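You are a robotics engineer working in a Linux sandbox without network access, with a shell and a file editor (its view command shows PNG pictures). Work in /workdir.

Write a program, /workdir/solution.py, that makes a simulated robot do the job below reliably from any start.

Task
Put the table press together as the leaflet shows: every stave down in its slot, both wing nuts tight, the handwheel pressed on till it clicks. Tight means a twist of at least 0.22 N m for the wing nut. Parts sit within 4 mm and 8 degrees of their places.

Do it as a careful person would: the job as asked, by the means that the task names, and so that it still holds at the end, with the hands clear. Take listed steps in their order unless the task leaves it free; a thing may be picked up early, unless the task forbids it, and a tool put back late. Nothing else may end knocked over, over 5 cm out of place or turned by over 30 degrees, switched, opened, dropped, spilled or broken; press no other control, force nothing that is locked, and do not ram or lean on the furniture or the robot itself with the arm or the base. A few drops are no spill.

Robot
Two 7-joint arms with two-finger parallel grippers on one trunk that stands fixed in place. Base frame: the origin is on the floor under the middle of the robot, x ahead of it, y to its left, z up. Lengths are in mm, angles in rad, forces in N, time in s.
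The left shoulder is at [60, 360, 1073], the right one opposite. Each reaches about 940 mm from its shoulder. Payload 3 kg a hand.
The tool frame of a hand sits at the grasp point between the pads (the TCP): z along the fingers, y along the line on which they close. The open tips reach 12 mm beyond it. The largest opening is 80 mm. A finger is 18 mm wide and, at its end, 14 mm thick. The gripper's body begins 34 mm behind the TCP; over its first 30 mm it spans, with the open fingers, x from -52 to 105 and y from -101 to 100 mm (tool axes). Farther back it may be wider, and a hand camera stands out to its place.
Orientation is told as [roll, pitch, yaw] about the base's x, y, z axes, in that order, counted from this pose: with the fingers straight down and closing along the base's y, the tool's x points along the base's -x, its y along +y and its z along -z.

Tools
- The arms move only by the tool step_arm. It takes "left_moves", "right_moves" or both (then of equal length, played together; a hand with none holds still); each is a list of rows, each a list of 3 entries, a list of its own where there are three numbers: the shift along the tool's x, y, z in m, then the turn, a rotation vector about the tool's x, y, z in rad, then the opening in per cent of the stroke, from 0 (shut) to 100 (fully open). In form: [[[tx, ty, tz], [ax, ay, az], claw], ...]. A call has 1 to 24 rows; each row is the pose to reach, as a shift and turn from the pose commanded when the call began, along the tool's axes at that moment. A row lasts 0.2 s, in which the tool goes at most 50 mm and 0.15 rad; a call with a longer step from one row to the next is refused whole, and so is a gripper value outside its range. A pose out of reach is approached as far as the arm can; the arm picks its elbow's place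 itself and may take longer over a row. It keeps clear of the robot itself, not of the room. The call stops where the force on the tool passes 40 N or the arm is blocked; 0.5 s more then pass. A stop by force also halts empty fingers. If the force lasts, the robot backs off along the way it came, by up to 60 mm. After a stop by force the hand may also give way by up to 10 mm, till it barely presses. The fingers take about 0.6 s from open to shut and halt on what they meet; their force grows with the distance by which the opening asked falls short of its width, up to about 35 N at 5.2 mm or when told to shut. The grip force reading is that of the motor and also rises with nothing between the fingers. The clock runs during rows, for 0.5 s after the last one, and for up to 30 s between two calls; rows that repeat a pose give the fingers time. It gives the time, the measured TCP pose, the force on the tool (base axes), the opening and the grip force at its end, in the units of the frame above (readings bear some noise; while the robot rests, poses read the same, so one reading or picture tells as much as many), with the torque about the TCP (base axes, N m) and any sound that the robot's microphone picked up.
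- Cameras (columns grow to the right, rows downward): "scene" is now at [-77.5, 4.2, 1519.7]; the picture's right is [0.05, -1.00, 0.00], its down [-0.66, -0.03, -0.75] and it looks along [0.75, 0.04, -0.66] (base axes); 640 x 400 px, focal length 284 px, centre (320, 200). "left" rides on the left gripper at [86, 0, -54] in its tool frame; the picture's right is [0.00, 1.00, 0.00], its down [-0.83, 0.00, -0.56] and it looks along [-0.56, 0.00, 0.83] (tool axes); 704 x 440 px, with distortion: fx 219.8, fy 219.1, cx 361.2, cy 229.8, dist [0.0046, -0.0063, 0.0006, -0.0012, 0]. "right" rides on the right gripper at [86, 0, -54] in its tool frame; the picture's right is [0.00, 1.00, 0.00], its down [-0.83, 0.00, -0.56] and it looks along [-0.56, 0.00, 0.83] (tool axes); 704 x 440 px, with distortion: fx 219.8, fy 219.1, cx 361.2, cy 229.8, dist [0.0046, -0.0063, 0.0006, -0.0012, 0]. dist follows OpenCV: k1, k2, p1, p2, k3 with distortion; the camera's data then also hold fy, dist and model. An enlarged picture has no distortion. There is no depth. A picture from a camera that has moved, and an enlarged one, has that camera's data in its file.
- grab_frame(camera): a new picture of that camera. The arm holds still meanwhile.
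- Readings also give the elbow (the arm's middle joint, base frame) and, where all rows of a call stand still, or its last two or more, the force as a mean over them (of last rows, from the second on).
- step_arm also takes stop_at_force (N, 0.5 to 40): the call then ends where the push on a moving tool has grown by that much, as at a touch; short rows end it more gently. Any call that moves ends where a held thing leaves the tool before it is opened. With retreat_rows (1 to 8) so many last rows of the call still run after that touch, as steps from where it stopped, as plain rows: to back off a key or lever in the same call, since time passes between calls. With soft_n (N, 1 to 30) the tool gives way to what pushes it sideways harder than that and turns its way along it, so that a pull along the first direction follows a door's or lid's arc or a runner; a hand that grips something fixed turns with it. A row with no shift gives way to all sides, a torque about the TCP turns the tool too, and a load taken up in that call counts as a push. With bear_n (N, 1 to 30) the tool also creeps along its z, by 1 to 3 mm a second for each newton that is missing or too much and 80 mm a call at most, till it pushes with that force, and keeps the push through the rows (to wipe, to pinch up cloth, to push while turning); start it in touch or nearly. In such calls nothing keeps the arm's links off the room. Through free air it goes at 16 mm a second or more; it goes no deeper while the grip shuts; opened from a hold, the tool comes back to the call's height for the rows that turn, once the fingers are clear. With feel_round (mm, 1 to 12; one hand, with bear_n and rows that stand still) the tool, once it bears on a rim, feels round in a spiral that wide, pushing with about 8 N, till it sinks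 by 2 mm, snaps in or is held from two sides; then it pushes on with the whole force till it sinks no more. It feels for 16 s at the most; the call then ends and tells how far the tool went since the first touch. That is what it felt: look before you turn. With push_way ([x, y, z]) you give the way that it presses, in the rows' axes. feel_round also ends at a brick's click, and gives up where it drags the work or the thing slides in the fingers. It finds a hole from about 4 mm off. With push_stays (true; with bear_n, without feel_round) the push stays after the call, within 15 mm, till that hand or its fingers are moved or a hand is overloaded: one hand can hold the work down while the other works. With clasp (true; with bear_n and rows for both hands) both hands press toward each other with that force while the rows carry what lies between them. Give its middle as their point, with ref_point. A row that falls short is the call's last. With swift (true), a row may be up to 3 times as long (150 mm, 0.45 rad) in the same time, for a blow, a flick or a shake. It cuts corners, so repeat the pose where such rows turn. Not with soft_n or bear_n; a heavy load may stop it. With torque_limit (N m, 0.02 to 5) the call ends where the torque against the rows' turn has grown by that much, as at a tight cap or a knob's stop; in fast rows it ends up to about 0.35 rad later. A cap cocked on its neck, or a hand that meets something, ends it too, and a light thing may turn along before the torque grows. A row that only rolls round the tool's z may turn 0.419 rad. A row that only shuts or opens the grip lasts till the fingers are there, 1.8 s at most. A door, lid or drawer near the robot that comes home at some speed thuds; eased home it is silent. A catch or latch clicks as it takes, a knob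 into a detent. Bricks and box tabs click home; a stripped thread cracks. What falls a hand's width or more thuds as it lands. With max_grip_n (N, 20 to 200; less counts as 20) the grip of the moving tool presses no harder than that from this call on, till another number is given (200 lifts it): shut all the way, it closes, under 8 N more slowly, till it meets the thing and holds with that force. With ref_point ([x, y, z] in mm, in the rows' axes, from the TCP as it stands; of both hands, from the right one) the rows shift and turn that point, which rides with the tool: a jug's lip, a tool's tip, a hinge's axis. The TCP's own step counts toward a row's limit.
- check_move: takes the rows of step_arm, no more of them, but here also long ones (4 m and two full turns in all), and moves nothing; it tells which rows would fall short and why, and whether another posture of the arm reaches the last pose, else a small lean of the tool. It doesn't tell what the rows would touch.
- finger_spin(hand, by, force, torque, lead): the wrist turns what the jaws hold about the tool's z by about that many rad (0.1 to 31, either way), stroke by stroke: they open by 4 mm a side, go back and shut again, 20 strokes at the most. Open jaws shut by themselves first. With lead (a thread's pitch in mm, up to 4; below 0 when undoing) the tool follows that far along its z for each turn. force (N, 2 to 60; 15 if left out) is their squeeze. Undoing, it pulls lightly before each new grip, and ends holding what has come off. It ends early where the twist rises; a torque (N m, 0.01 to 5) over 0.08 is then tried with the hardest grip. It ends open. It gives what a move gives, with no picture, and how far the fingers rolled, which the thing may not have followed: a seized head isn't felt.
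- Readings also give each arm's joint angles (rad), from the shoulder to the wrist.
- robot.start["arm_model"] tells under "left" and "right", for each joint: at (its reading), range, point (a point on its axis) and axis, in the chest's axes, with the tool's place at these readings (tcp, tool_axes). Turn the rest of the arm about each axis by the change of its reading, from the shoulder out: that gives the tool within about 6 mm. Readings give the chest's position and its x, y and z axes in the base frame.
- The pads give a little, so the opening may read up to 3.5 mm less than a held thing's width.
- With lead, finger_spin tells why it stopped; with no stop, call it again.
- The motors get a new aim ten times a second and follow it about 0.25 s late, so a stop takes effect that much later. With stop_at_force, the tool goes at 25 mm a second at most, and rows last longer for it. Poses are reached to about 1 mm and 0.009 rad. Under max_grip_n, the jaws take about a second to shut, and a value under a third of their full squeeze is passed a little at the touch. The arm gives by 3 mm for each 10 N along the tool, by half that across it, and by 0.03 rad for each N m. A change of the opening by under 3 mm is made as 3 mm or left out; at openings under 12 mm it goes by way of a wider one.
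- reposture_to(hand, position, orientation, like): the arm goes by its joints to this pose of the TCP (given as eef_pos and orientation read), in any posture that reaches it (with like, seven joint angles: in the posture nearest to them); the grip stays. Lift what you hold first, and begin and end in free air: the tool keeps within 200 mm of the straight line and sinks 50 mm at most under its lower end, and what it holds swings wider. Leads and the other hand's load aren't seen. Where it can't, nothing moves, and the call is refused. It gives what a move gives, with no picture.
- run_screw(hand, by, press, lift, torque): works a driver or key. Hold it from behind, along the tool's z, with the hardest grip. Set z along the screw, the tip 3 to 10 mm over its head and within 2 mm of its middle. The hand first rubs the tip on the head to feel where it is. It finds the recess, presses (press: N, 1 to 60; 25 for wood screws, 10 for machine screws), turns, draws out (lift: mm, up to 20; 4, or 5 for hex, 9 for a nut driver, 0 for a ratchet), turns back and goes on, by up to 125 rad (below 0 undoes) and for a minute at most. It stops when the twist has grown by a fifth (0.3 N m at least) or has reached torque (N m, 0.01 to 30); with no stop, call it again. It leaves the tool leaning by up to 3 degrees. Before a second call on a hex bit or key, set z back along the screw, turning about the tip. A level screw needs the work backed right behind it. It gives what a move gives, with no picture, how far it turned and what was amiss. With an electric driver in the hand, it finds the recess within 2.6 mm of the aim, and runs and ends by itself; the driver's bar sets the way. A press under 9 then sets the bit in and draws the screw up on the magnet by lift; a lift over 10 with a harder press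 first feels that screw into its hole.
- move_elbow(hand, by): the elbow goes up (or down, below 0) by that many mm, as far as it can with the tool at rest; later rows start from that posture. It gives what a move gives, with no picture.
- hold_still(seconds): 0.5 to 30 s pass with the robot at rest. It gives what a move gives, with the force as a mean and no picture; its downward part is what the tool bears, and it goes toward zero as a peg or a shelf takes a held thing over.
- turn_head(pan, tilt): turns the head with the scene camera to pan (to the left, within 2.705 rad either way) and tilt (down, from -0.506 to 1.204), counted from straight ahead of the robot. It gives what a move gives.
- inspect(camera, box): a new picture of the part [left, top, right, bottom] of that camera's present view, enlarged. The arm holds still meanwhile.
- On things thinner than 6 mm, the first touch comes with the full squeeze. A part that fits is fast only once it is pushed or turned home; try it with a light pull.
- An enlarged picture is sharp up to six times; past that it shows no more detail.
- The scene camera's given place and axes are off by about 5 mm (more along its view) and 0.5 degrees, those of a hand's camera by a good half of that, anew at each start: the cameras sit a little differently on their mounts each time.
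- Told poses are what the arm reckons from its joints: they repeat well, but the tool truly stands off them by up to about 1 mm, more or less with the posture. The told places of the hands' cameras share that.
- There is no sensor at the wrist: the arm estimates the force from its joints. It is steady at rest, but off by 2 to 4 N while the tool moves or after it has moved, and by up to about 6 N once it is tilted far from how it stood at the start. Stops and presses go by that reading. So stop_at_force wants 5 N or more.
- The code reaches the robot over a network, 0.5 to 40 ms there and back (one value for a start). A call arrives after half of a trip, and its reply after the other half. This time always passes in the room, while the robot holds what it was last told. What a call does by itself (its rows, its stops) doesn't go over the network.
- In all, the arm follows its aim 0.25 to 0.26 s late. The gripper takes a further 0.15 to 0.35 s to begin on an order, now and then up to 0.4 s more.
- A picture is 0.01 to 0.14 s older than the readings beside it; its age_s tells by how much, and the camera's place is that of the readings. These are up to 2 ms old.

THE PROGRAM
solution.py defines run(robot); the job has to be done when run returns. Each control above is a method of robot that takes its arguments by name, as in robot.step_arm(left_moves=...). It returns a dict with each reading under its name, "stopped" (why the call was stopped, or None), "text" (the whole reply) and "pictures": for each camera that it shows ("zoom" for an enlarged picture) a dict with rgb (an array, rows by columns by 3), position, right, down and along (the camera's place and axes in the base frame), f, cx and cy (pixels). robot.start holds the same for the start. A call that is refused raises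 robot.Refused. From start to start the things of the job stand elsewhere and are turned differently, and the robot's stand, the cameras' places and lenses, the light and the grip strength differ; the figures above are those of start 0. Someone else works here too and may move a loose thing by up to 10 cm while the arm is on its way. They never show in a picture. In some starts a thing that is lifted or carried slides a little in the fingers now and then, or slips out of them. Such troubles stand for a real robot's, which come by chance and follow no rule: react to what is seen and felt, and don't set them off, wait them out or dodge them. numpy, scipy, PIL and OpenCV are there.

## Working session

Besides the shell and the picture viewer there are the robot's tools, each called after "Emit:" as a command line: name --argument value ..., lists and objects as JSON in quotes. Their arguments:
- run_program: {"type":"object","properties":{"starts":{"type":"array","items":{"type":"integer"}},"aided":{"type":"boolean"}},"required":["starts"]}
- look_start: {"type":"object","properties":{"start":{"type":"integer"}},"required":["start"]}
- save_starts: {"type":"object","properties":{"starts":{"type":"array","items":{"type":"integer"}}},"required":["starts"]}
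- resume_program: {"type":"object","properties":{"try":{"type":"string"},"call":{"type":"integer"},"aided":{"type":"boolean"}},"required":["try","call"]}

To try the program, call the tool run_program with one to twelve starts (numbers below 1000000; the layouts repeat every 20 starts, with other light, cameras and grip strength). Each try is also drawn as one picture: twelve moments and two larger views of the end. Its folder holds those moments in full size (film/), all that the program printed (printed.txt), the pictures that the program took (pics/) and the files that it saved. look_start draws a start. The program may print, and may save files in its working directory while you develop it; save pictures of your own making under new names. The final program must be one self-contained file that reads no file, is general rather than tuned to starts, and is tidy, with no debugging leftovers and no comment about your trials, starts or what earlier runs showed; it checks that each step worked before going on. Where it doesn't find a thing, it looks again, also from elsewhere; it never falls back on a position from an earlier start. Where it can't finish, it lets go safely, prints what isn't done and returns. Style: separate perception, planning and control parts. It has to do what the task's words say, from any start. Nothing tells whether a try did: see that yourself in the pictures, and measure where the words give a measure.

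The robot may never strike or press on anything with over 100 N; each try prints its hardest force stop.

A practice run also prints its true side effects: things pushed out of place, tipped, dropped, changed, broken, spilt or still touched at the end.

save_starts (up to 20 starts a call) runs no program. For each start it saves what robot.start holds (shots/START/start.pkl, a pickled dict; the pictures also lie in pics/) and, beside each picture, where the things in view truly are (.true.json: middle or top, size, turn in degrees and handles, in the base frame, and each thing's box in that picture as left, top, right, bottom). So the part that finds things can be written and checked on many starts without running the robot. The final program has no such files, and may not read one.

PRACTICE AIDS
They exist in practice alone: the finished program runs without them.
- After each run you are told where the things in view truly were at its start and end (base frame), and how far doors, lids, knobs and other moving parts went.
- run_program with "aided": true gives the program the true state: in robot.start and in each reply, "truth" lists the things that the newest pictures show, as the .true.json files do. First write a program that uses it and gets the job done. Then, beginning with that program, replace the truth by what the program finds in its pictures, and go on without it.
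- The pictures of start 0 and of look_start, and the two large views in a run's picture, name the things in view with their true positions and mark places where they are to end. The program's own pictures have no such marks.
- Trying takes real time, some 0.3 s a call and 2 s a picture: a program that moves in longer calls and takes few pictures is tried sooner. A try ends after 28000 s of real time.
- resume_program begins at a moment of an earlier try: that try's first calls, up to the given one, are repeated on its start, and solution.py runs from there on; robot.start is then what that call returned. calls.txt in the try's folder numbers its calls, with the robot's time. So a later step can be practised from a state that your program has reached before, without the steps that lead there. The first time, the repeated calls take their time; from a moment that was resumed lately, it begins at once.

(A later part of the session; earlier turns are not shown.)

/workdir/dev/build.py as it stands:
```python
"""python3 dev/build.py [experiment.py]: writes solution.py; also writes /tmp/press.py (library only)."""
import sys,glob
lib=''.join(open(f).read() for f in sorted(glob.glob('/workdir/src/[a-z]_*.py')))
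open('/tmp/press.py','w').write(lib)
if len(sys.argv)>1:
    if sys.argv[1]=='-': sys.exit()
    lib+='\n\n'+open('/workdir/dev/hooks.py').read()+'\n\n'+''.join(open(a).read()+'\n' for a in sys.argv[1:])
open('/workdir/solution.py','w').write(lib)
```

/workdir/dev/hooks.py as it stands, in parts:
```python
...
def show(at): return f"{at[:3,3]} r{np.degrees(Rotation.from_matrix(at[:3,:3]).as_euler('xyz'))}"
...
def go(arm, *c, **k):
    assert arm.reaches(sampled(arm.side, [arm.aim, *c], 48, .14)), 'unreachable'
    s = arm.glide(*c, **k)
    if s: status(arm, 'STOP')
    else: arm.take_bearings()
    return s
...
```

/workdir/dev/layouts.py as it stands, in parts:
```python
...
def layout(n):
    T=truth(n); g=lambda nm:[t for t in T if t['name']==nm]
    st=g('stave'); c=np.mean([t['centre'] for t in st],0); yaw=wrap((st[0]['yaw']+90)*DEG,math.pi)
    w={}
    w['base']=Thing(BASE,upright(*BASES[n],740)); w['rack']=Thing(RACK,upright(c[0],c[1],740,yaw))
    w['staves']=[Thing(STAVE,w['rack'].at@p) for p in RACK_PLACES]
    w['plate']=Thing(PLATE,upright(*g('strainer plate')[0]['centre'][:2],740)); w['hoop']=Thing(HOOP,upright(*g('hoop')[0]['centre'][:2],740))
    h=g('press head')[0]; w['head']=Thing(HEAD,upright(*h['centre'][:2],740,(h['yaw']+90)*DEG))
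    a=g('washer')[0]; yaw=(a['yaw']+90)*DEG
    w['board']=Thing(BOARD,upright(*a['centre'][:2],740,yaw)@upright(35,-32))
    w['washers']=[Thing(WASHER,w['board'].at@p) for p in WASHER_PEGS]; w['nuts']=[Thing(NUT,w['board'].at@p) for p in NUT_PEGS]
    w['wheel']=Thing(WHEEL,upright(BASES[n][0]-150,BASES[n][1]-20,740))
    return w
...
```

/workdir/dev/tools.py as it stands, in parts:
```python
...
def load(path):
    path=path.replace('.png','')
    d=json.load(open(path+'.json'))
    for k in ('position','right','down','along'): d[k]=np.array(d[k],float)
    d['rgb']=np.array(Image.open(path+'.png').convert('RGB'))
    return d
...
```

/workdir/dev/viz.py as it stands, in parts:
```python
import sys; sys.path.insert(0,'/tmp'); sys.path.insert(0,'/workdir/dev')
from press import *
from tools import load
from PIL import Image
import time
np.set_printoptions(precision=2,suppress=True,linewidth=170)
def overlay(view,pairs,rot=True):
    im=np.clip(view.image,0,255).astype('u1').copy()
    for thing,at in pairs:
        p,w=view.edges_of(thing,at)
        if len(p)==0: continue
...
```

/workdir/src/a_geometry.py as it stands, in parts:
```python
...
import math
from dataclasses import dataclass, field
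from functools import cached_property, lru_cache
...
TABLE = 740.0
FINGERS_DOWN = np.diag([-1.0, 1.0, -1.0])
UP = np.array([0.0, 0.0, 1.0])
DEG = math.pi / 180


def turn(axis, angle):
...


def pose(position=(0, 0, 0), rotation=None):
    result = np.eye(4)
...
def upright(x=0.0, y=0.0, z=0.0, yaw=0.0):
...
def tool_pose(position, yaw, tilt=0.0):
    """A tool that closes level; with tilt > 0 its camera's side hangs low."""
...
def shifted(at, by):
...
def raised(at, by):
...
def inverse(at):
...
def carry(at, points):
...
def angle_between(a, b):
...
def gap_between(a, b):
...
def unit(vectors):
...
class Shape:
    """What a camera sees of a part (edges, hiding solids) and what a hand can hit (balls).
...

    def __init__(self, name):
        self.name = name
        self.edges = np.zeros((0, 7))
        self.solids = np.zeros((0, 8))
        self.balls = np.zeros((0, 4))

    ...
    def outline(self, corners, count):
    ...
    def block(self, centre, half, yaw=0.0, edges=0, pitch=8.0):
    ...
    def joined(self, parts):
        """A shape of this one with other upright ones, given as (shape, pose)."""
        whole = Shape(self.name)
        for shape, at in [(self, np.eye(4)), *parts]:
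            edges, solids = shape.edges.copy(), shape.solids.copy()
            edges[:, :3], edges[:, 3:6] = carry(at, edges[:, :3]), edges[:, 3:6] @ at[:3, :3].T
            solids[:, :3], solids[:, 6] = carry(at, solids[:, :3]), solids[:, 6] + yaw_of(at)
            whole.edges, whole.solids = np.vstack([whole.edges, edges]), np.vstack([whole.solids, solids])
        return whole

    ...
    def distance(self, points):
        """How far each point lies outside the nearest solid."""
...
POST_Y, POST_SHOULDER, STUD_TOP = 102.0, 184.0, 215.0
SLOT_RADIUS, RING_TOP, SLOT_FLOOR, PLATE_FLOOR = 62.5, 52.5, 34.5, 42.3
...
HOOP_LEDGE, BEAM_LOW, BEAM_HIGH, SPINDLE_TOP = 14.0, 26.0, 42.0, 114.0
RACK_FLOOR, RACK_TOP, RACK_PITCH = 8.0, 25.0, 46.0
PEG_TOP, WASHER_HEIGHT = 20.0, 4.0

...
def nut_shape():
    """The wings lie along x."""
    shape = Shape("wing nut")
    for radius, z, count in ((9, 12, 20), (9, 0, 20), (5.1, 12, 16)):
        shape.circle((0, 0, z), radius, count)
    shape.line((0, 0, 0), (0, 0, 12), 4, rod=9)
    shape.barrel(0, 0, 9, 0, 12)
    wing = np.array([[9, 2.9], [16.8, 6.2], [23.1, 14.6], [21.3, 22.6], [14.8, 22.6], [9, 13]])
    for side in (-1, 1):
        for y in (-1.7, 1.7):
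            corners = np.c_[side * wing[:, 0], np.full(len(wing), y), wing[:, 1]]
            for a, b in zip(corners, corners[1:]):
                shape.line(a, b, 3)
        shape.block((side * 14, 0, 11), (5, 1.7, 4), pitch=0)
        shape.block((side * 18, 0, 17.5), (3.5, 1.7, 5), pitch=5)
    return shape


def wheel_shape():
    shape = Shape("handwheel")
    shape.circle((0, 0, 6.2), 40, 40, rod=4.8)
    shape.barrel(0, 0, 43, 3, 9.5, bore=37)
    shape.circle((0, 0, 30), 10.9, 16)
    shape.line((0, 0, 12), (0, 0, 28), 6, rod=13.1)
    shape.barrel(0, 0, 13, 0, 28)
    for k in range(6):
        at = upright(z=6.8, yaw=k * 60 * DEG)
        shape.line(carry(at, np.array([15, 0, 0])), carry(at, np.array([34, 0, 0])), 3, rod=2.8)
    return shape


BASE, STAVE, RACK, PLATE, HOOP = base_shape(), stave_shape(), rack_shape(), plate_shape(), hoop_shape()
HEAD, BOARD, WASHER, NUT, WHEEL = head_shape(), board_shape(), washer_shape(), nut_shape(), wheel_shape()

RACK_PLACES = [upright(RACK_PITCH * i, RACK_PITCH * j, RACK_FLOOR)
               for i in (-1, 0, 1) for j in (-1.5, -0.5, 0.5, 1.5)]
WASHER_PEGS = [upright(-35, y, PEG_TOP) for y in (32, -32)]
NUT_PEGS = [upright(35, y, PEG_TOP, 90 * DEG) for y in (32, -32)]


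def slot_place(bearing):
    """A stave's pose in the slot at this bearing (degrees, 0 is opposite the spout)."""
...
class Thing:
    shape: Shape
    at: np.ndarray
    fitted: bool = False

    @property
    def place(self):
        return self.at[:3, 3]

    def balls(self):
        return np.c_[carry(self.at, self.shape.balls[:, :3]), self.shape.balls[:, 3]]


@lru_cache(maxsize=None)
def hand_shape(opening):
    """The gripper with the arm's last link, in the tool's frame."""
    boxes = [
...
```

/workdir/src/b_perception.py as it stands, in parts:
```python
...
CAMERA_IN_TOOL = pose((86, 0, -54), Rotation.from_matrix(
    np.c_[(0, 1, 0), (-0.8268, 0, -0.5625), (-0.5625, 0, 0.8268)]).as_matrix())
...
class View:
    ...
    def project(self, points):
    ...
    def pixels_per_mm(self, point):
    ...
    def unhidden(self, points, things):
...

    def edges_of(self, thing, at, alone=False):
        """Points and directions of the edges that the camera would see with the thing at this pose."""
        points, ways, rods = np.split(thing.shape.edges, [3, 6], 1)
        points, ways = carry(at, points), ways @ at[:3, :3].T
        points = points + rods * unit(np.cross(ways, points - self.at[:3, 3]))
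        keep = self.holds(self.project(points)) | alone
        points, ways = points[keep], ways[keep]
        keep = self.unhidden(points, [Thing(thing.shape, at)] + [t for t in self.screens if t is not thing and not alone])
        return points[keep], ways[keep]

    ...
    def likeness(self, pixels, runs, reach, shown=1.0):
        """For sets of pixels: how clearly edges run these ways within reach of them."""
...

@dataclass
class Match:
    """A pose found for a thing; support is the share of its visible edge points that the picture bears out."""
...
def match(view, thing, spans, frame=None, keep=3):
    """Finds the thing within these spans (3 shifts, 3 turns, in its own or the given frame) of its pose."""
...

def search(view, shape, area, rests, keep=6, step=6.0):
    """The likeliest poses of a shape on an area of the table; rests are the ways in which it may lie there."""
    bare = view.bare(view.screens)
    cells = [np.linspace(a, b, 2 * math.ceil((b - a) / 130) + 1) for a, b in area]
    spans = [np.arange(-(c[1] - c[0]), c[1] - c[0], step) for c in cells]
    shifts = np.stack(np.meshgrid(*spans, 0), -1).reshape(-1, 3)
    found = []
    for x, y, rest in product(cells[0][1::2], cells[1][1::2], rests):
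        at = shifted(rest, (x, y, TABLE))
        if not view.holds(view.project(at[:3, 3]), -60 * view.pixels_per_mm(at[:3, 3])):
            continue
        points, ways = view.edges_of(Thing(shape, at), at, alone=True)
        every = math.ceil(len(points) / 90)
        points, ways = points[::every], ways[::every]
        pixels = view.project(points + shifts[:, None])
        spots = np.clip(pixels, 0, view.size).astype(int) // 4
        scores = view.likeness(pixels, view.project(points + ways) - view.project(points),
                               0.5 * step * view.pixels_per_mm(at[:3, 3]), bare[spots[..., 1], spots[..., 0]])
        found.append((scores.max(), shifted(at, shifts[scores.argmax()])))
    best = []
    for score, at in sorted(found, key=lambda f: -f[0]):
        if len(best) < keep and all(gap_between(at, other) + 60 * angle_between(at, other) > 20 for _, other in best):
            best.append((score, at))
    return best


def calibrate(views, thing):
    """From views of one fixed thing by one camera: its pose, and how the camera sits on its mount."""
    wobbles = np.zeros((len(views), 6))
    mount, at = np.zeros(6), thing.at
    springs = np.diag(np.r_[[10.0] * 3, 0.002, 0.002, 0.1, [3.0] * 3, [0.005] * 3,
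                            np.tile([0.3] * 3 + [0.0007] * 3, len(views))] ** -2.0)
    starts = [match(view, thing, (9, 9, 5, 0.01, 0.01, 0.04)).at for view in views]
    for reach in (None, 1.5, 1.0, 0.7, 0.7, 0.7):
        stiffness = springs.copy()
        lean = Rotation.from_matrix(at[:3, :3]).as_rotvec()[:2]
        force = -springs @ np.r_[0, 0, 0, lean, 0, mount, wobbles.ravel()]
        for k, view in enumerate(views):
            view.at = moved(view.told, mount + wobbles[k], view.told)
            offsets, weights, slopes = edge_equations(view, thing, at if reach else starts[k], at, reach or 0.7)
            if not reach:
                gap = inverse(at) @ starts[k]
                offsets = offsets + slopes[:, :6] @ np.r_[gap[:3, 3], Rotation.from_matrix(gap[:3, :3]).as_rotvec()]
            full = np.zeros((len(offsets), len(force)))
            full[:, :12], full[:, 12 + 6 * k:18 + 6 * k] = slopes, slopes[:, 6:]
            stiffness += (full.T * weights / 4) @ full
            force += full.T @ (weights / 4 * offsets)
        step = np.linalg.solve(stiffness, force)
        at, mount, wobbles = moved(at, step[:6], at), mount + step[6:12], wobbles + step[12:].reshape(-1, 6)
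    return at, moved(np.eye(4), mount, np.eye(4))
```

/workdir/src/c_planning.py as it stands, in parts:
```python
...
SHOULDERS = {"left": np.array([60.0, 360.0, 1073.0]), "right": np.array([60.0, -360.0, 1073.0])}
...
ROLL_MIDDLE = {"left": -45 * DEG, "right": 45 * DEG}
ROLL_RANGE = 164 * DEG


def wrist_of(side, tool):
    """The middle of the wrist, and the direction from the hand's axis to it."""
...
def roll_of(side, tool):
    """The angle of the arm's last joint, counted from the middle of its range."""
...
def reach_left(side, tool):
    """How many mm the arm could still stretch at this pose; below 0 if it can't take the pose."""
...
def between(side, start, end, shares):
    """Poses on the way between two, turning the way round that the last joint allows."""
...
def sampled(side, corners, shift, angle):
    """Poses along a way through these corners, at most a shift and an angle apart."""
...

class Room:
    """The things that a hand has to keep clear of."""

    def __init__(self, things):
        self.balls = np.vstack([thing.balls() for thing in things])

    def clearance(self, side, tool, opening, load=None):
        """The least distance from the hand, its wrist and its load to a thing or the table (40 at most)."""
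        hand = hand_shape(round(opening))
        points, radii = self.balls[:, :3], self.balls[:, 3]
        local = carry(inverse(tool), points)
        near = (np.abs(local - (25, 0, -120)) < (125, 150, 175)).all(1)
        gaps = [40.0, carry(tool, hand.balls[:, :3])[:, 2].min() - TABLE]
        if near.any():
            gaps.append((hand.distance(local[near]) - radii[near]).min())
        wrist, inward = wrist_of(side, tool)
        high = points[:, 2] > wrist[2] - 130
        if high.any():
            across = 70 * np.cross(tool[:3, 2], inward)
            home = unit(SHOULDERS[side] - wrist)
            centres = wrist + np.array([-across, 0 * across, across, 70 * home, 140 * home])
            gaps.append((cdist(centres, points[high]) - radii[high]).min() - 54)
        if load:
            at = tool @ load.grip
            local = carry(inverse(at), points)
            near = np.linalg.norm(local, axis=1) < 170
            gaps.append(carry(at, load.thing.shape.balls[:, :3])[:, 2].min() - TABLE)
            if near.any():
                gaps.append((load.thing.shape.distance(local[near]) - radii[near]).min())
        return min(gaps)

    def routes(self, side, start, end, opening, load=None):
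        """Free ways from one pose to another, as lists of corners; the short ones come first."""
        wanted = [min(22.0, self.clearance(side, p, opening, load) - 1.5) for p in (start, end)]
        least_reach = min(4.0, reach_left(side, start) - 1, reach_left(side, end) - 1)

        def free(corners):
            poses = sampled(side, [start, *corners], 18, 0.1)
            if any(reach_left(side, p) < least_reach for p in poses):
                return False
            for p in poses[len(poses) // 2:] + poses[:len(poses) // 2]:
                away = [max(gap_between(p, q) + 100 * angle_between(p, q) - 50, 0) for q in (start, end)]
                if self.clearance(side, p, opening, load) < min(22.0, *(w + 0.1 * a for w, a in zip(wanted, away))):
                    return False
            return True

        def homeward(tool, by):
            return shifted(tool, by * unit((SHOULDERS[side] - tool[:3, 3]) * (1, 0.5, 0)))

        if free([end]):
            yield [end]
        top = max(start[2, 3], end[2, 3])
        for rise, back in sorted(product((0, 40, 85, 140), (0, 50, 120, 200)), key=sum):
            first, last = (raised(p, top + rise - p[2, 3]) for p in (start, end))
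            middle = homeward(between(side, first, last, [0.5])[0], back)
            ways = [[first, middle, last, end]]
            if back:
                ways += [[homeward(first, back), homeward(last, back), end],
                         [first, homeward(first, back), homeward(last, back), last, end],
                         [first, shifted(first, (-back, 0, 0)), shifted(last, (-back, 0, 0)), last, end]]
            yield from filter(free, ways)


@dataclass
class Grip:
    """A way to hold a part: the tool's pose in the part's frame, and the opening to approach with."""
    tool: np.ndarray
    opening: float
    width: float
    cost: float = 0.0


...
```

```bash
cd /workdir; python3 - <<'E'
s=open('src/a_geometry.py').read()
s=s.replace('''    def __init__(self, name):
        self.name = name
''','''    def __init__(self, name, symmetry=1):
        self.name, self.symmetry = name, symmetry
''')
s=s.replace('whole = Shape(self.name)','whole = Shape(self.name, self.symmetry)')
for a,n in (('stave',2),('strainer plate','ROUND'),('hoop','ROUND'),('press head',2),('washer','ROUND'),('wing nut',2),('handwheel',6)):
    s=s.replace(f'Shape("{a}")',f'Shape("{a}", {n})')
s=s.replace('DEG = math.pi / 180\n','DEG = math.pi / 180\nROUND = 24\n')
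s=s.replace('''BASE, STAVE, RACK, PLATE''','''def leaflet_shape():
    shape = Shape("leaflet")
    shape.outline(np.array([[0, -212, 2], [0, 212, 2], [147, 212, 268], [147, -212, 268]]), 24)
    for z in range(20, 270, 40):
        shape.block((0.55 * z + 8, 0, z - 10), (6, 210, 10), pitch=30)
    return shape


BASE, STAVE, RACK, PLATE''')
s=s.replace('''nut_shape(), wheel_shape()
''','''nut_shape(), wheel_shape()
LEAFLET = leaflet_shape()
''')
s=s.replace('''WASHER_PEGS = [upright(-35, y, PEG_TOP) for y in (32, -32)]
NUT_PEGS = [upright(35, y, PEG_TOP, 90 * DEG) for y in (32, -32)]
''','''STOCK = {
    RACK: [(STAVE, place) for place in RACK_PLACES],
    BOARD: [(part, upright(x, y, PEG_TOP, 90 * DEG)) for part, x in ((WASHER, -35), (NUT, 35)) for y in (32, -32)],
}
''')
s=s.replace('''    shape: Shape
    at: np.ndarray
    fitted: bool = False
''','''    """A shape at a pose; it may sit in a holder, or stand for several things seen as one."""
    shape: Shape
    at: np.ndarray
    holder: "Thing" = None
    includes: tuple = ()
''')
s=s.replace('''        return np.c_[carry(self.at, self.shape.balls[:, :3]), self.shape.balls[:, 3]]
''','''        return np.c_[carry(self.at, self.shape.balls[:, :3]), self.shape.balls[:, 3]]

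    def surroundings(self, margin):
        points = carry(self.at, self.shape.edges[:, :3])
        return np.vstack([points + step for step in np.vstack([np.eye(3), -np.eye(3)]) * margin])
''')
open('src/a_geometry.py','w').write(s)

s=open('src/b_perception.py').read()
s=s.replace('''        keep = self.unhidden(points, [Thing(thing.shape, at)] + [t for t in self.screens if t is not thing and not alone])
''','''        keep = self.unhidden(points, [Thing(thing.shape, at)] + ([] if alone else self.screens_of(thing)))
''')
s=s.replace('''    def edges_of(self''','''    def screens_of(self, thing):
        return [other for other in self.screens if other is not thing and other not in thing.includes]

    def edges_of(self''')
a=s.index('def search('); b=s.index('def calibrate(')
s=s[:a]+'''def search(view, thing, area, rests, step=6.0):
    """Scores places on an area of the table for a thing; rests are the ways in which it may lie there."""
    bare = view.bare(view.screens_of(thing))
    cells = [np.linspace(a, b, 2 * math.ceil((b - a) / 130) + 1) for a, b in area]
    spans = [np.arange(-(c[1] - c[0]), c[1] - c[0], step) for c in cells]
    shifts = np.stack(np.meshgrid(*spans, 0), -1).reshape(-1, 3)
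    for x, y, rest in product(cells[0][1::2], cells[1][1::2], rests):
        at = shifted(rest, (x, y, TABLE))
        scale = view.pixels_per_mm(at[:3, 3])
        if scale > 12 or not view.holds(view.project(at[:3, 3]), -60 * scale):
            continue
        points, ways = view.edges_of(thing, at, alone=True)
        every = math.ceil(len(points) / 90)
        points, ways = points[::every], ways[::every]
        pixels = view.project(points + shifts[:, None])
        spots = np.clip(pixels, 0, view.size).astype(int) // 4
        scores = view.likeness(pixels, view.project(points + ways) - view.project(points), 0.5 * step * scale,
                               bare[spots[..., 1], spots[..., 0]])
        yield scores.max(), shifted(at, shifts[scores.argmax()]), view


def find(thing, looks, rests):
    """The best match for a thing that may be anywhere on the areas that these views show."""
    scored = [hit for view, area in looks for hit in search(view, thing, area, rests)]
    places, matches = [], [Match(thing.at)]
    for _, at, view in sorted(scored, key=lambda hit: -hit[0]):
        if len(places) < 6 and all(gap_between(at, p) + 60 * angle_between(at, p) > 20 for p in places):
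            places.append(at)
            guess = Thing(thing.shape, at, includes=(thing, *thing.includes))
            matches.append(match(view, guess, (7, 7, 2, 0.01, 0.01, 0.1), pose(at[:3, 3]), keep=1))
    return max(matches, key=lambda m: m.support * m.count ** 0.5)


'''+s[b:]
s+='''

def yaws(first, last, step):
    return [upright(yaw=yaw * DEG) for yaw in range(first, last + 1, step)]


RESTS = {
    BASE: yaws(-15, 15, 5), RACK: yaws(-50, 50, 5), BOARD: yaws(-54, 54, 6), HOOP: yaws(0, 0, 1),
    WHEEL: yaws(0, 45, 15), PLATE: yaws(0, 0, 1), HEAD: yaws(0, 175, 5), LEAFLET: yaws(-24, 24, 2),
    WASHER: yaws(0, 0, 1), NUT: yaws(0, 165, 15),
}


class Bench:
    """What stands on the table, as it was last seen."""

    def __init__(self):
        self.things = []

    def all(self, shape):
        return [thing for thing in self.things if thing.shape is shape]

    def one(self, shape):
        return self.all(shape)[0]

    def held_by(self, holder):
        return [thing for thing in self.things if thing.holder is holder]

    def add(self, shape, at):
        holder = Thing(shape, at)
        self.things += [holder] + [Thing(part, at @ place, holder) for part, place in STOCK.get(shape, ())]

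    def put(self, thing, at):
        """Notes a thing's new pose; what it holds goes along."""
        change = at @ inverse(thing.at)
        for other in [thing, *self.held_by(thing)]:
            other.at = change @ other.at

    def whole(self, thing):
        """A rack or board together with the parts on it; any other thing by itself."""
        if thing.shape not in STOCK:
            return thing
        parts = self.held_by(thing)
        shape = thing.shape.joined([(part.shape, inverse(thing.at) @ part.at) for part in parts])
        return Thing(shape, thing.at, includes=(thing, *parts))
'''
open('src/b_perception.py','w').write(s)

s=open('src/c_planning.py').read()
a=s.index('    def routes(')
s=s[:a]+'''    def routes(self, side, start, end, opening, load=None):
        """Free ways from one pose to another, as lists of corners; the short ones come first."""
        wanted = [min(22.0, self.clearance(side, p, opening, load) - 1.5) for p in (start, end)]
        least_reach = min(4.0, reach_left(side, start) - 1, reach_left(side, end) - 1)

        def free(corners):
            poses = sampled(side, [start, *corners], 18, 0.1)
            if any(reach_left(side, p) < least_reach for p in poses):
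                return False
            for p in poses[len(poses) // 2:] + poses[:len(poses) // 2]:
                away = [max(gap_between(p, q) + 100 * angle_between(p, q) - 50, 0) for q in (start, end)]
                if self.clearance(side, p, opening, load) < min(22.0, *(w + 0.1 * a for w, a in zip(wanted, away))):
                    return False
            return True

        def homeward(tool, by):
            return shifted(tool, by * unit((SHOULDERS[side] - tool[:3, 3]) * (1, 0.5, 0)))

        lacks = [max(TRAVEL_HEIGHT - lowest_point(p, opening, load), 0) for p in (start, end)]
        if (max(lacks) < 5 or np.linalg.norm((end - start)[:2, 3]) < 70) and free([end]):
            yield [end]
        top = max(start[2, 3] + lacks[0], end[2, 3] + lacks[1])
        for rise, back in sorted(product((0, 40, 85, 140), (0, 50, 120, 200)), key=sum):
            first, last = (raised(p, top + rise - p[2, 3]) for p in (start, end))
            middle = homeward(between(side, first, last, [0.5])[0], back)
            ways = [[first, middle, last, end]]
            if back:
                ways += [[homeward(first, back), homeward(last, back), end],
                         [first, homeward(first, back), homeward(last, back), last, end],
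                         [first, shifted(first, (-back, 0, 0)), shifted(last, (-back, 0, 0)), last, end]]
            yield from filter(free, ways)

    def cost(self, side, poses, opening):
        """The cost of passing through these poses: it grows as reach or clearance get scarce."""
        reach = min(reach_left(side, p) for p in poses)
        if reach < 6:
            return math.inf
        gap = 40.0
        for p in poses:
            gap = min(gap, self.clearance(side, p, opening))
            if gap < 2:
                return math.inf
        return 30 / (gap - 1) + 40 / reach


def column(tool, height):
    return [raised(tool, h) for h in (0, height, 12, *np.arange(30, height - 10, 25))]


def spun(at, count):
    """The poses in which a part with this many like sides looks the same."""
    return [at @ upright(yaw=k * 2 * math.pi / count) for k in range(count)]


def look_pose(target, distance, yaw, elevation):
    """The tool's pose in which its camera looks at the target, downward by the elevation."""
    tool = tool_pose((0, 0, 0), yaw, math.asin(CAMERA_IN_TOOL[2, 2]) - elevation)
    camera = tool @ CAMERA_IN_TOOL
    return shifted(tool, target - distance * camera[:3, 2] - camera[:3, 3])


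def backed_off(room, side, tool, opening):
    """A pose a little behind this one, from which the hand's camera sees what lies below it."""
    least = min(room.clearance(side, tool, opening) - 1, 15)
    for back in (65, 45, 25):
        poses = [tool @ upright(z=-back * share) for share in (1, 0.66, 0.33)]
        if all(room.clearance(side, p, opening) >= least and reach_left(side, p) > 5 for p in poses):
            return poses[0]
    return tool


@dataclass
class Grip:
    """A way to hold a part: the tool's pose in the part's frame, and the opening to approach with."""
    tool: np.ndarray
    opening: float
    width: float
    cost: float = 0.0


def tilts(most, step=5):
    return np.arange(-most, most + 1, step) * DEG


def over_tip(tip_height, tilt):
    """The TCP's height at which the lowest corner of the fingertips has this height."""
    return tip_height + 12 * math.cos(tilt) + 9 * abs(math.sin(tilt))


def axial_grips(tip_height, sink, most, opening, width):
    """Grips across a round part; when tilted, the fingertips' lower corner sinks by up to so much."""
    return [Grip(tool_pose((0, 0, over_tip(tip_height - sink * abs(math.sin(t)), t)), 0, t), opening, width,
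                 abs(t) / DEG / 5) for t in tilts(most)]


GRIPS = {
    STAVE: [Grip(tool_pose((-4 * math.sin(t) * back, 0, 94), 0, t), 19, 9, abs(t) / DEG / 8 + back / 2)
            for t in tilts(60) for back in (0, 1) if abs(t) > 30 * DEG or not back],
    PLATE: axial_grips(12.5, 0, 50, 32, 18),
    HOOP: [Grip(tool_pose((0, 73.5, over_tip(19.5, t)), flip, t), 15, 3, abs(t) / DEG / 3)
           for t in tilts(35) for flip in (0, math.pi)],
    HEAD: [Grip(tool_pose((0, 0, 88), yaw * DEG, t), 34, 14, abs(t) / DEG / 6)
           for t in tilts(50) for yaw in range(0, 180, 15)],
    WASHER: axial_grips(-3, 5, 40, 38, 26) + [replace(g, cost=2 * g.cost + 8) for g in axial_grips(0.4, 0, 15, 38, 26)],
    NUT: axial_grips(2.5, 4, 35, 30, 18),
    WHEEL: axial_grips(13, 0, 45, 38, 26),
}
DRAGGING_GRIPS = {
    HEAD: [Grip(pose((0, y, 34), turn("y", roll) @ tool_pose((0, 0, 0), 90 * DEG, t)[:3, :3]) @ upright(z=-2),
                46, 32 if roll else 28, abs(t) / DEG / 6 + 6 * abs(roll)) @ flip
           for y in () for roll in () for t in () for flip in ()],
}


@dataclass
class Goal:
    """The pose in which a part is let go.

    It comes straight down to that from the height drop, may meet an edge from the height
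    entry on, and is in once it is no higher than slack.  A leaning stave has a slot's mouth.
    """
    at: np.ndarray
    drop: float = 40.0
    entry: float = 0.0
    slack: float = 3.0
    cost: float = 0.0
    mouth: np.ndarray = None
    lean: float = 0.0


def stave_goals(seat, depth):
    """Upright and home; or, for more reach, leaning with only its foot in the slot."""
    mouth = raised(seat, depth)
    goals = [Goal(at, 120, depth, 4) for at in spun(seat, 2)]
    for lean in np.outer((-1, 1), np.arange(9, 28, 3) * DEG).ravel():
        leaning = mouth @ pose((0, 0, -3), turn("x", -lean))
        goals += [Goal(at, 100, 5, 2.3, 4 + abs(lean) / DEG / 3, mouth, lean) for at in spun(leaning, 2)]
    return goals


def goals_for(shape, seat):
    """The ways to put a part into its seat in the press."""
    if shape is STAVE:
        return stave_goals(seat, RING_TOP - SLOT_FLOOR)
    above, drop, entry, slack = {
        PLATE: (0, 60, RING_TOP - PLATE_FLOOR, 3.5), HOOP: (0, 60, HOOP_LEDGE, 3.5),
        HEAD: (0, 60, STUD_TOP - POST_SHOULDER, 3), WASHER: (5, 40, 10, 5),
        NUT: (7, 30, 4, 2.2), WHEEL: (0, 45, WHEEL_SOCKET, WHEEL_SOCKET - 4)}[shape]
    return [Goal(at, drop, entry, slack) for at in spun(raised(seat, above), 2 if shape is HEAD else ROUND)]


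def nudge_pose(room, side, tool, goal):
    """The pose and opening in which loosened fingers have stood a leaning stave upright in its slot."""
    local = inverse(goal.mouth) @ tool
    way = math.copysign(1, goal.lean)
    for more in np.arange(0, 20, 3) * DEG:
        slant = abs(goal.lean) + more
        opening = 9 * math.cos(slant) + 24 * math.sin(slant) + 4.5
        rotation = turn("x", -way * more) @ local[:3, :3]
        tips = np.array([[x, math.copysign(opening / 2, way * rotation[1, 1]), 12] for x in (-9, 9)]) @ rotation.T
        tip = tips[tips[:, 2].argmin()]
        result = goal.mouth @ pose((local[0, 3], way * 4.5 - tip[1], 71 - tip[2]), rotation)
        cost = room.cost(side, column(result, 40), opening)
        if cost < math.inf:
            return result, opening, cost + more / DEG / 4
    return None, 0, math.inf


def cheapest(options, cost_of, floor_of, ceiling=math.inf):
    """The option of least cost, and that cost; floor_of gives a quick lower bound."""
    best = None, math.inf
    for option in sorted(options, key=floor_of):
        if floor_of(option) >= min(best[1], ceiling):
            break
        cost = cost_of(option)
        if cost < best[1]:
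            best = option, cost
    return best


def best_goal(room, side, grip, goals, ceiling=math.inf):
    def cost_of(goal):
        tool = goal.at @ grip.tool
        cost = goal.cost + room.cost(side, column(tool, goal.drop), grip.opening)
        return cost + nudge_pose(room, side, tool, goal)[2] if goal.lean and cost < math.inf else cost

    return cheapest(goals, cost_of, lambda goal: goal.cost + 1.5, ceiling)


@dataclass
class Transfer:
    """How one arm takes a part, from one of its like poses, to a goal: through the air or along the table."""
    side: str
    thing: Thing
    start: np.ndarray
    grip: Grip
    goal: Goal
    goals: list
    cost: float
    dragged: bool = False


def others(things, *these):
    return [thing for thing in things if thing not in these]


def lift_of(thing):
    return 115.0 if thing.shape is STAVE else 45.0


def like_poses(thing, at):
    return spun(at, ROUND if thing.shape is WHEEL else thing.shape.symmetry)


def plan_transfer(things, thing, at, goals, ceiling=math.inf):
    """The best arm and grip to carry a part from this pose to one of the goals."""
    room, lift, best = Room(others(things, thing)), lift_of(thing), None
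    if not thing.holder and min(room.gap_to(thing.shape, raised(at, h)) for h in range(12, 60, 12)) < 1.5:
        return None
    for grip, side in product(sorted(GRIPS[thing.shape], key=lambda g: g.cost), SHOULDERS):
        if grip.cost + 2 >= ceiling:
            break
        reached = [start for start in like_poses(thing, at) if reach_left(side, start @ grip.tool) >= 6]
        if not reached:
            continue
        goal, placing = best_goal(room, side, grip, goals, ceiling - grip.cost)
        if grip.cost + placing >= ceiling:
            continue
        roll = roll_of(side, goal.at @ grip.tool)
        start, taking = cheapest(reached, lambda s: room.cost(side, column(s @ grip.tool, lift), grip.opening)
                                 + abs(roll_of(side, s @ grip.tool) - roll) / 2, lambda s: 1.5)
        if grip.cost + placing + taking < ceiling:
            ceiling = grip.cost + placing + taking
            best = Transfer(side, thing, start, grip, goal, goals, ceiling)
    return best


def free_places(things, thing):
    """Places to set a part down for a while, the handiest first, each as a list of goals."""
    if thing.shape is STAVE:
        rack = next(other for other in things if other.shape is RACK)
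        seats = [rack.at @ place for place in RACK_PLACES]
        return [stave_goals(seat, RACK_TOP - RACK_FLOOR) for seat in seats
                if all(gap_between(seat, other.at) > 20 for other in things if other.holder is rack)]
    base, room = things[0], Room(others(things, thing))
    radius = np.linalg.norm(thing.shape.solids[:, :2], axis=1).max() + thing.shape.solids[:, 3].max()
    low, high = room.balls[:, :2].min(0) + radius, room.balls[:, :2].max(0) - radius
    spots = [upright(x, y, base.place[2]) for x in np.arange(low[0], base.place[0] + 40, 25)
             for y in np.arange(low[1], high[1], 25)]
    spots = [at for at in spots if min(room.gap_to(thing.shape, raised(at, h)) for h in (0, 25)) > 18]
    spots.sort(key=lambda at: np.linalg.norm(at[:2, 3] - base.place[:2] + (170, 0))
               - 4 * room.gap_to(thing.shape, at))
    chosen = []
    for at in spots:
        if all(gap_between(at, other) > 60 for other in chosen):
            chosen.append(at)
    return [[Goal(like) for like in like_poses(thing, at @ upright(yaw=yaw))]
            for at in chosen[:10] for yaw in ((0, 0.6, -0.6, math.pi / 2) if thing.shape.symmetry == 2 else (0,))]


def plan_relay(things, thing, goals, ceiling):
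    """The first of two transfers that bring a part to a goal by way of a free place."""
    for place in free_places(things, thing):
        first = plan_transfer(things, thing, thing.at, place)
        if first and plan_transfer(things, thing, place[0].at, goals, ceiling):
            return first
    return None


def plan_drag(things, thing, goals):
    """A straight pull along the table to where a part can be picked up and carried to a goal."""
    room = Room(others(things, thing))
    least = min(4.0, room.gap_to(thing.shape, thing.at) - 1)
    grips = GRIPS[thing.shape] + DRAGGING_GRIPS.get(thing.shape, [])
    holds = [(side, grip, start) for side, grip, start in product(SHOULDERS, grips, like_poses(thing, thing.at))
             if reach_left(side, start @ grip.tool) >= 6]
    holds = [(side, grip, start) for side, grip, start in holds
             if room.cost(side, column(start @ grip.tool, 45), grip.opening) < math.inf]
    for length, heading in product((40, 80, 120, 160) if holds else (), (180, 210, 150, 240, 120, 270, 90)):
        shifts = np.outer(np.linspace(0, length, length // 20 + 1), turn("z", heading * DEG)[:, 0])
        end = shifted(thing.at, shifts[-1])
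        if (Thing(thing.shape, end).balls()[:, 0].min() < room.balls[:, 0].min()
                or min(room.gap_to(thing.shape, shifted(thing.at, s)) for s in shifts) < least
                or not plan_transfer(things, thing, end, goals, EASY)):
            continue

        def cost_of(hold):
            side, grip, start = hold
            poses = [shifted(start @ grip.tool, s) for s in shifts]
            return grip.cost + room.cost(side, poses + column(poses[-1], 45), grip.opening)

        hold, cost = cheapest(holds, cost_of, lambda hold: hold[1].cost + 1.5)
        if hold:
            side, grip, start = hold
            return Transfer(side, thing, start, grip, Goal(shifted(start, shifts[-1])), [], cost, dragged=True)
    return None


def plan_next(things, parts, goals):
    """The next transfer on the way to bringing one of these like parts to one of the goals."""
    best = None
    for part in parts:
        best = plan_transfer(things, part, part.at, goals, best.cost - 1 if best else math.inf) or best
    if best and best.cost < EASY:
        return best
    for part in parts:
        first = plan_relay(things, part, goals, min(EASY, best.cost - 8) if best else math.inf)
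        if first:
            return first
    if best or parts[0].holder:
        return best
    return plan_drag(things, parts[0], goals) or plan_clearing(things, parts[0], goals)


def plan_clearing(things, thing, goals):
    """A transfer that takes away a loose neighbour which keeps a part from being dragged out."""
    loose = [other for other in others(things, thing) if other.shape in GRIPS and not other.holder]
    for other in sorted(loose, key=lambda other: gap_between(other.at, thing.at))[:2]:
        drag = plan_drag(others(things, other), thing, goals)
        if drag:
            for place in free_places(things + [Thing(thing.shape, drag.goal.at)], other):
                first = plan_transfer(things, other, other.at, place)
                if first:
                    return first
    return None


LEANS = [np.zeros(3)] + [angle * DEG * turn("z", heading * DEG)[:, 0]
                         for angle in range(5, 26, 5) for heading in range(0, 360, 30)]


def leaning(tip, lean, yaw):
    """The tool's pose with the middle between its fingertips at this point."""
    return pose(tip, Rotation.from_rotvec(lean).as_matrix() @ turn("z", yaw) @ FINGERS_DOWN) @ upright(z=-12)


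def beside_hub(centre, lean, yaw, bearing):
    """Shut fingers that stand next to a wing nut's hub, at this bearing from it."""
    along, across = abs(math.cos(bearing - yaw)), abs(math.sin(bearing - yaw))
    radii = np.linspace(10, 40, 151)
    gaps = np.hypot(np.maximum(radii * along - 9, 0), np.maximum(radii * across - 14, 0))
    return leaning(centre + radii[np.argmax(gaps >= 12)] * turn("z", bearing)[:, 0], lean, yaw)


def plan_posture(room, yaws, poses_of, opening):
    """The arm, lean and yaw in which the poses for them are the freest, with a way in from above."""
    def floor_of(option):
        return np.linalg.norm(option[1]) / DEG / 3 + 1

    def cost_of(option):
        poses = poses_of(*option[1:])
        return floor_of(option) - 1 + room.cost(option[0], poses + [raised(poses[0], 45)], opening)

    return cheapest(list(product(SHOULDERS, LEANS, yaws)), cost_of, floor_of)[0]
'''
a=s.index('DRAGGING_GRIPS = {'); b=s.index('@dataclass\nclass Goal')
s=s[:a]+'''DRAGGING_GRIPS = {
    HEAD: [Grip(pose((0, y, 34), turn("y", roll)) @ tool_pose((0, 0, 0), 90 * DEG, t) @ upright(z=-2),
                46, 32 if roll else 28, abs(t) / DEG / 6 + 6 * abs(roll))
           for y in (-105, -80, 80, 105) for roll in (0, 30 * DEG, -30 * DEG) for t in tilts(50, 10)],
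}


'''+s[b:]
a=s.index('    def clearance('); b=s.index('    def routes(')
s=s[:a]+'''    def gap_to(self, shape, at):
        """The least distance from a part at this pose to a thing (40 at most)."""
        local = carry(inverse(at), self.balls[:, :3])
        near = np.linalg.norm(local, axis=1) < 170
        return min(40.0, (shape.distance(local[near]) - self.balls[near, 3]).min()) if near.any() else 40.0

    def clearance(self, side, tool, opening, load=None):
        """The least distance from the hand, its wrist and its load to a thing or the table (40 at most)."""
        points, radii = self.balls[:, :3], self.balls[:, 3]
        local = carry(inverse(tool), points)
        near = (np.abs(local - (25, 0, -120)) < (125, 150, 175)).all(1)
        gaps = [40.0, lowest_point(tool, opening, load) - TABLE + 3]
        if near.any():
            gaps.append((hand_shape(round(opening)).distance(local[near]) - radii[near]).min())
        wrist, inward = wrist_of(side, tool)
        high = points[:, 2] > wrist[2] - 130
        if high.any():
            across = 70 * np.cross(tool[:3, 2], inward)
            home = unit(SHOULDERS[side] - wrist)
            centres = wrist + np.array([-across, 0 * across, across, 70 * home, 140 * home])
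            gaps.append((cdist(centres, points[high]) - radii[high]).min() - 54)
        if load:
            gaps.append(self.gap_to(load.thing.shape, tool @ load.grip))
        return min(gaps)

'''+s[b:]
s=s.replace('''class Room:''','''def lowest_point(tool, opening, load):
    bodies = [(tool, hand_shape(round(opening)))] + ([(tool @ load.grip, load.thing.shape)] if load else [])
    return min(carry(at, shape.balls[:, :3])[:, 2].min() for at, shape in bodies)


class Room:''')
s=s.replace('''ROLL_RANGE = 164 * DEG
''','''ROLL_RANGE = 164 * DEG
TRAVEL_HEIGHT = TABLE + 125
EASY = 30.0
''')
open('src/c_planning.py','w').write(s)
s=open('src/a_geometry.py').read()
s=s.replace('import dataclass, field','import dataclass, replace').replace('PEG_TOP, WASHER_HEIGHT = 20.0, 4.0','PEG_TOP, WASHER_HEIGHT, WHEEL_SOCKET = 20.0, 4.0, 14.0')
open('src/a_geometry.py','w').write(s)
E
python3 dev/build.py -
cat >> dev/layouts.py <<'E'
WHEELS={0:(657.9,26.2),5:(692,-97),17:(886,-216),6:(632,-288)}
def bench_of(n):
    w=layout(n); b=Bench()
    if n in WHEELS: w['wheel'].at=upright(*WHEELS[n],740)
    for k in ('base','rack','board','hoop','wheel','plate','head'): b.add(w[k].shape,w[k].at)
    return b
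E
sed -i 's/^    w\[.washers.\]=.*$//' dev/layouts.py
cat > /tmp/t4.py <<'E'
import sys; sys.path.insert(0,'/workdir/dev')
from layouts import *
def d(t):
    if t is None: return 'NONE'
    return f"{t.side[0]}{np.degrees(math.acos(-t.grip.tool[2,2])):.0f}"+(f"/{t.goal.lean/DEG:.0f}" if t.goal.lean else '')+f"({t.cost:.0f})"
for n in map(int,sys.argv[1:]):
    t0=time.time(); b=bench_of(n); base=b.one(BASE); B=base.at; out=[]
    steps=[('plate',PLATE,upright(z=PLATE_FLOOR))]+[(k,STAVE,slot_place(k)) for k in (0,30,-30,60,-60,-90,90,120,-120,150,-150,180)]+[('hoop',HOOP,upright(z=120.5)),('head',HEAD,upright(z=158))]+[('w',WASHER,upright(0,y,200)) for y in (102,-102)]+[('n',NUT,upright(0,y,204)) for y in (102,-102)]+[('wheel',WHEEL,upright(z=258))]
    for name,shape,seat in steps:
        goals=goals_for(shape,B@seat); txt=f'{name}:'
        for k in range(4):
            parts=[p for p in b.all(shape) if p.holder is not base][:4]
            t=plan_next(b.things,parts,goals); txt+=d(t)
            if t is None or t.goals is goals: break
            txt+=('~' if t.dragged else '>')+f'{t.thing.shape.name[:5]}{t.goal.at[:2,3].round()}'
            t.thing.at=t.goal.at if shape is not STAVE else t.goals[0].at
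            if shape is not STAVE: t.thing.holder=None
        p=t.thing if t else parts[0]; p.at=B@seat; p.holder=base; out.append(txt)
    print(n,' '.join(out),f'{time.time()-t0:.0f}s',flush=True)
E
(timeout 550 python3 /tmp/t4.py 0 1 4 5 6 9 > /tmp/o1 2>&1 &  timeout 550 python3 /tmp/t4.py 17 12 16 18 2 > /tmp/o2 2>&1; wait); cat /tmp/o1 /tmp/o2
```

```text
0 plate:l25(14)>strai[659. 157.]l5(6) 0:l10/12(23) 30:l5/27(31) -30:l0/27(25) 60:l5(10) -60:l5/27(25) -90:l60(32) 90:l60(31) 120:l0(7) -120:l5(11) 150:l0(9) -150:l0(8) 180:l0(6) hoop:l0(9) head:r30(11) w:l35(23) w:r10(17) n:r35(21) n:r5(11) wheel:r5(4)~handw[658. -14.]l10(9) 121s
1 plate:l25(12)>strai[ 680. -106.]l5(8) 0:l10/12(23) 30:l5/27(31) -30:l0/27(25) 60:l5(10) -60:l5/18(25) -90:l60(32) 90:l60(31) 120:l0(7) -120:l5(11) 150:l0(9) -150:l0(8) 180:l0(6) hoop:l0(12) head:r35(10) w:l15(18) w:r10(17) n:l35(19) n:r5(10) wheel:r0(2)~handw[636. -16.]l10(9) 139s
4 plate:l25(12)>strai[635. 223.]l0(5) 0:l10/9(19) 30:l5/27(30) -30:l0/15(23) 60:l0(8) -60:l0/12(22) -90:l60(32) 90:l60(32) 120:l0(7) -120:l0(11) 150:l0(9) -150:l0(8) 180:l0(6) hoop:l0(11) head:r35(11) w:r0(26)>washe[594. 176.]l0(26) w:r20(19) n:r0(13)>wing [608. 190.]l0(12) n:r10(12) wheel:l0(2)~handw[636.  46.]l5(7) 102s
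17 plate:l5(6) 0:l10/9(20) 30:l5/27(30) -30:l0/15(24) 60:l5(8) -60:l0/12(23) -90:l60(31) 90:l60(31) 120:l0(7) -120:l0(10) 150:l0(9) -150:l0(8) 180:l0(6) hoop:l0(12) head:NONE w:l40(30) w:r10(17) n:r0(12)>wing [598.  69.]l0(11) n:r5(10) wheel:r25(12) 186s
12 plate:l10(12) 0:r15/15(33) 30:r5/27(30) -30:l0/27(29) 60:l10/27(28) -60:l10/27(29) -90:r60(31) 90:l60(31) 120:l0(8) -120:l20(13) 150:l0(9) -150:l5(10) 180:l0(7) hoop:l0(9) head:r10(5)~press[ 929. -344.]r40(12) w:r30(31) w:r10(17) n:r30(17) n:r5(10) wheel:r0(2)~handw[630. -57.]r20(10) 211s
```

```bash
cd /workdir; cat > /tmp/t6.py <<'E'
import sys; sys.path.insert(0,'/workdir/dev')
from layouts import *
import press
def d(t):
    if t is None: return 'NONE'
    return f"{t.side[0]}{'EF'[t.grip.width<20]}{np.degrees(math.acos(-t.grip.tool[2,2])):.0f}"+(f"/{t.goal.lean/DEG:.0f}" if t.goal.lean else '')+('^' if t.goal.cost==3 else '')+f"({t.cost:.0f})"
press.GRIPS[STAVE]+= [Grip(tool_pose((0,0,over_tip(h-6*abs(math.sin(t)),t)),90*DEG,t),31,25,1+abs(t)/DEG/8+(h-82)/3) for t in tilts(45) for h in (82,91)]
for n in map(int,sys.argv[1:]):
    t0=time.time(); b=bench_of(n); base=b.one(BASE); B=base.at; out=[]
    b.one(PLATE).at=B@upright(z=PLATE_FLOOR)
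    for k in (30,-30,0,-90,-60,60,90,120,-120,150,-150,180):
        seat=B@slot_place(k)
        goals=[g for g in goals_for(STAVE,seat) if not g.lean]+[Goal(a,108,6,2,3) for a in spun(raised(seat,12.5),2)]
        best=None; parts=[p for p in b.all(STAVE) if p.holder is not base][:4]
        for part in parts: best = plan_transfer(b.things, part, part.at, goals, best.cost - 1 if best else math.inf) or best
        p=best.thing if best else parts[0]; p.at=seat; p.holder=base; out.append(f'{k}:'+d(best))
    print(n,' '.join(out),f'{time.time()-t0:.0f}s',flush=True)
E
(timeout 550 python3 /tmp/t6.py 0 4 5 6 9 > /tmp/o1 2>&1 &  timeout 550 python3 /tmp/t6.py 8 12 16 18 10 > /tmp/o2 2>&1; wait); cat /tmp/o1 /tmp/o2
```

```text
0 30:NONE -30:NONE 0:NONE -90:lE35(23) -60:lE20^(52) 60:lF5(12) 90:lE5^(25) 120:lF0(9) -120:lF5(10) 150:lF0(9) -150:lF0(8) 180:lF0(6) 7s
4 30:NONE -30:NONE 0:NONE -90:lE30(23) -60:lE10^(44) 60:lF0(10) 90:lE5^(24) 120:lF0(8) -120:lF0(9) 150:lF0(9) -150:lF0(8) 180:lF0(6) 10s
5 30:NONE -30:NONE 0:NONE -90:lF60(30) -60:NONE 60:NONE 90:lF60(32) 120:lF10(11) -120:lF20(14) 150:lF0(13) -150:lF15(12) 180:lF10(9) 12s
6 30:NONE -30:NONE 0:NONE -90:rE15^(24) -60:rF5(11) 60:rE20^(48) 90:lF60(31) 120:rF0(10) -120:rF0(7) 150:rF5(10) -150:rF5(11) 180:rF10(9) 12s
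9 30:NONE -30:NONE 0:NONE -90:lE30(22) -60:lE20^(50) 60:lF5(11) 90:lE5^(25) 120:lF0(8) -120:lF0(8) 150:lF0(9) -150:lF0(6) 180:lE20^(43) 10s
8 30:NONE -30:NONE 0:NONE -90:rF60(30) -60:NONE 60:NONE 90:lF60(31) 120:lF20(12) -120:rF10(11) 150:rF20(15) -150:lF20(14) 180:lF20(11) 9s
12 30:NONE -30:NONE 0:NONE -90:lE45^(28) -60:NONE 60:NONE 90:lF60(31) 120:lF0(8) -120:lF20(13) 150:lF0(9) -150:lF5(10) 180:lF0(7) 9s
16 30:NONE -30:NONE 0:NONE -90:rE15^(25) -60:rF5(10) 60:rE20^(50) 90:lF60(31) 120:rF20(11) -120:rF0(8) 150:rF0(9) -150:rF10(12) 180:rF20(12) 14s
18 30:NONE -30:NONE 0:NONE -90:rF60(29) -60:rF5(12) 60:rE20^(51) 90:lF60(31) 120:lF10(11) -120:rF15(13) 150:rF20(15) -150:lF15(13) 180:lF15(10) 12s
10 30:NONE -30:NONE 0:lF30^(24) -90:lE30(22) -60:lE20^(50) 60:lF0(9) 90:lE5^(24) 120:lF0(8) -120:lF0(9) 150:lF0(9) -150:lF0(8) 180:lF0(6) 11s
```

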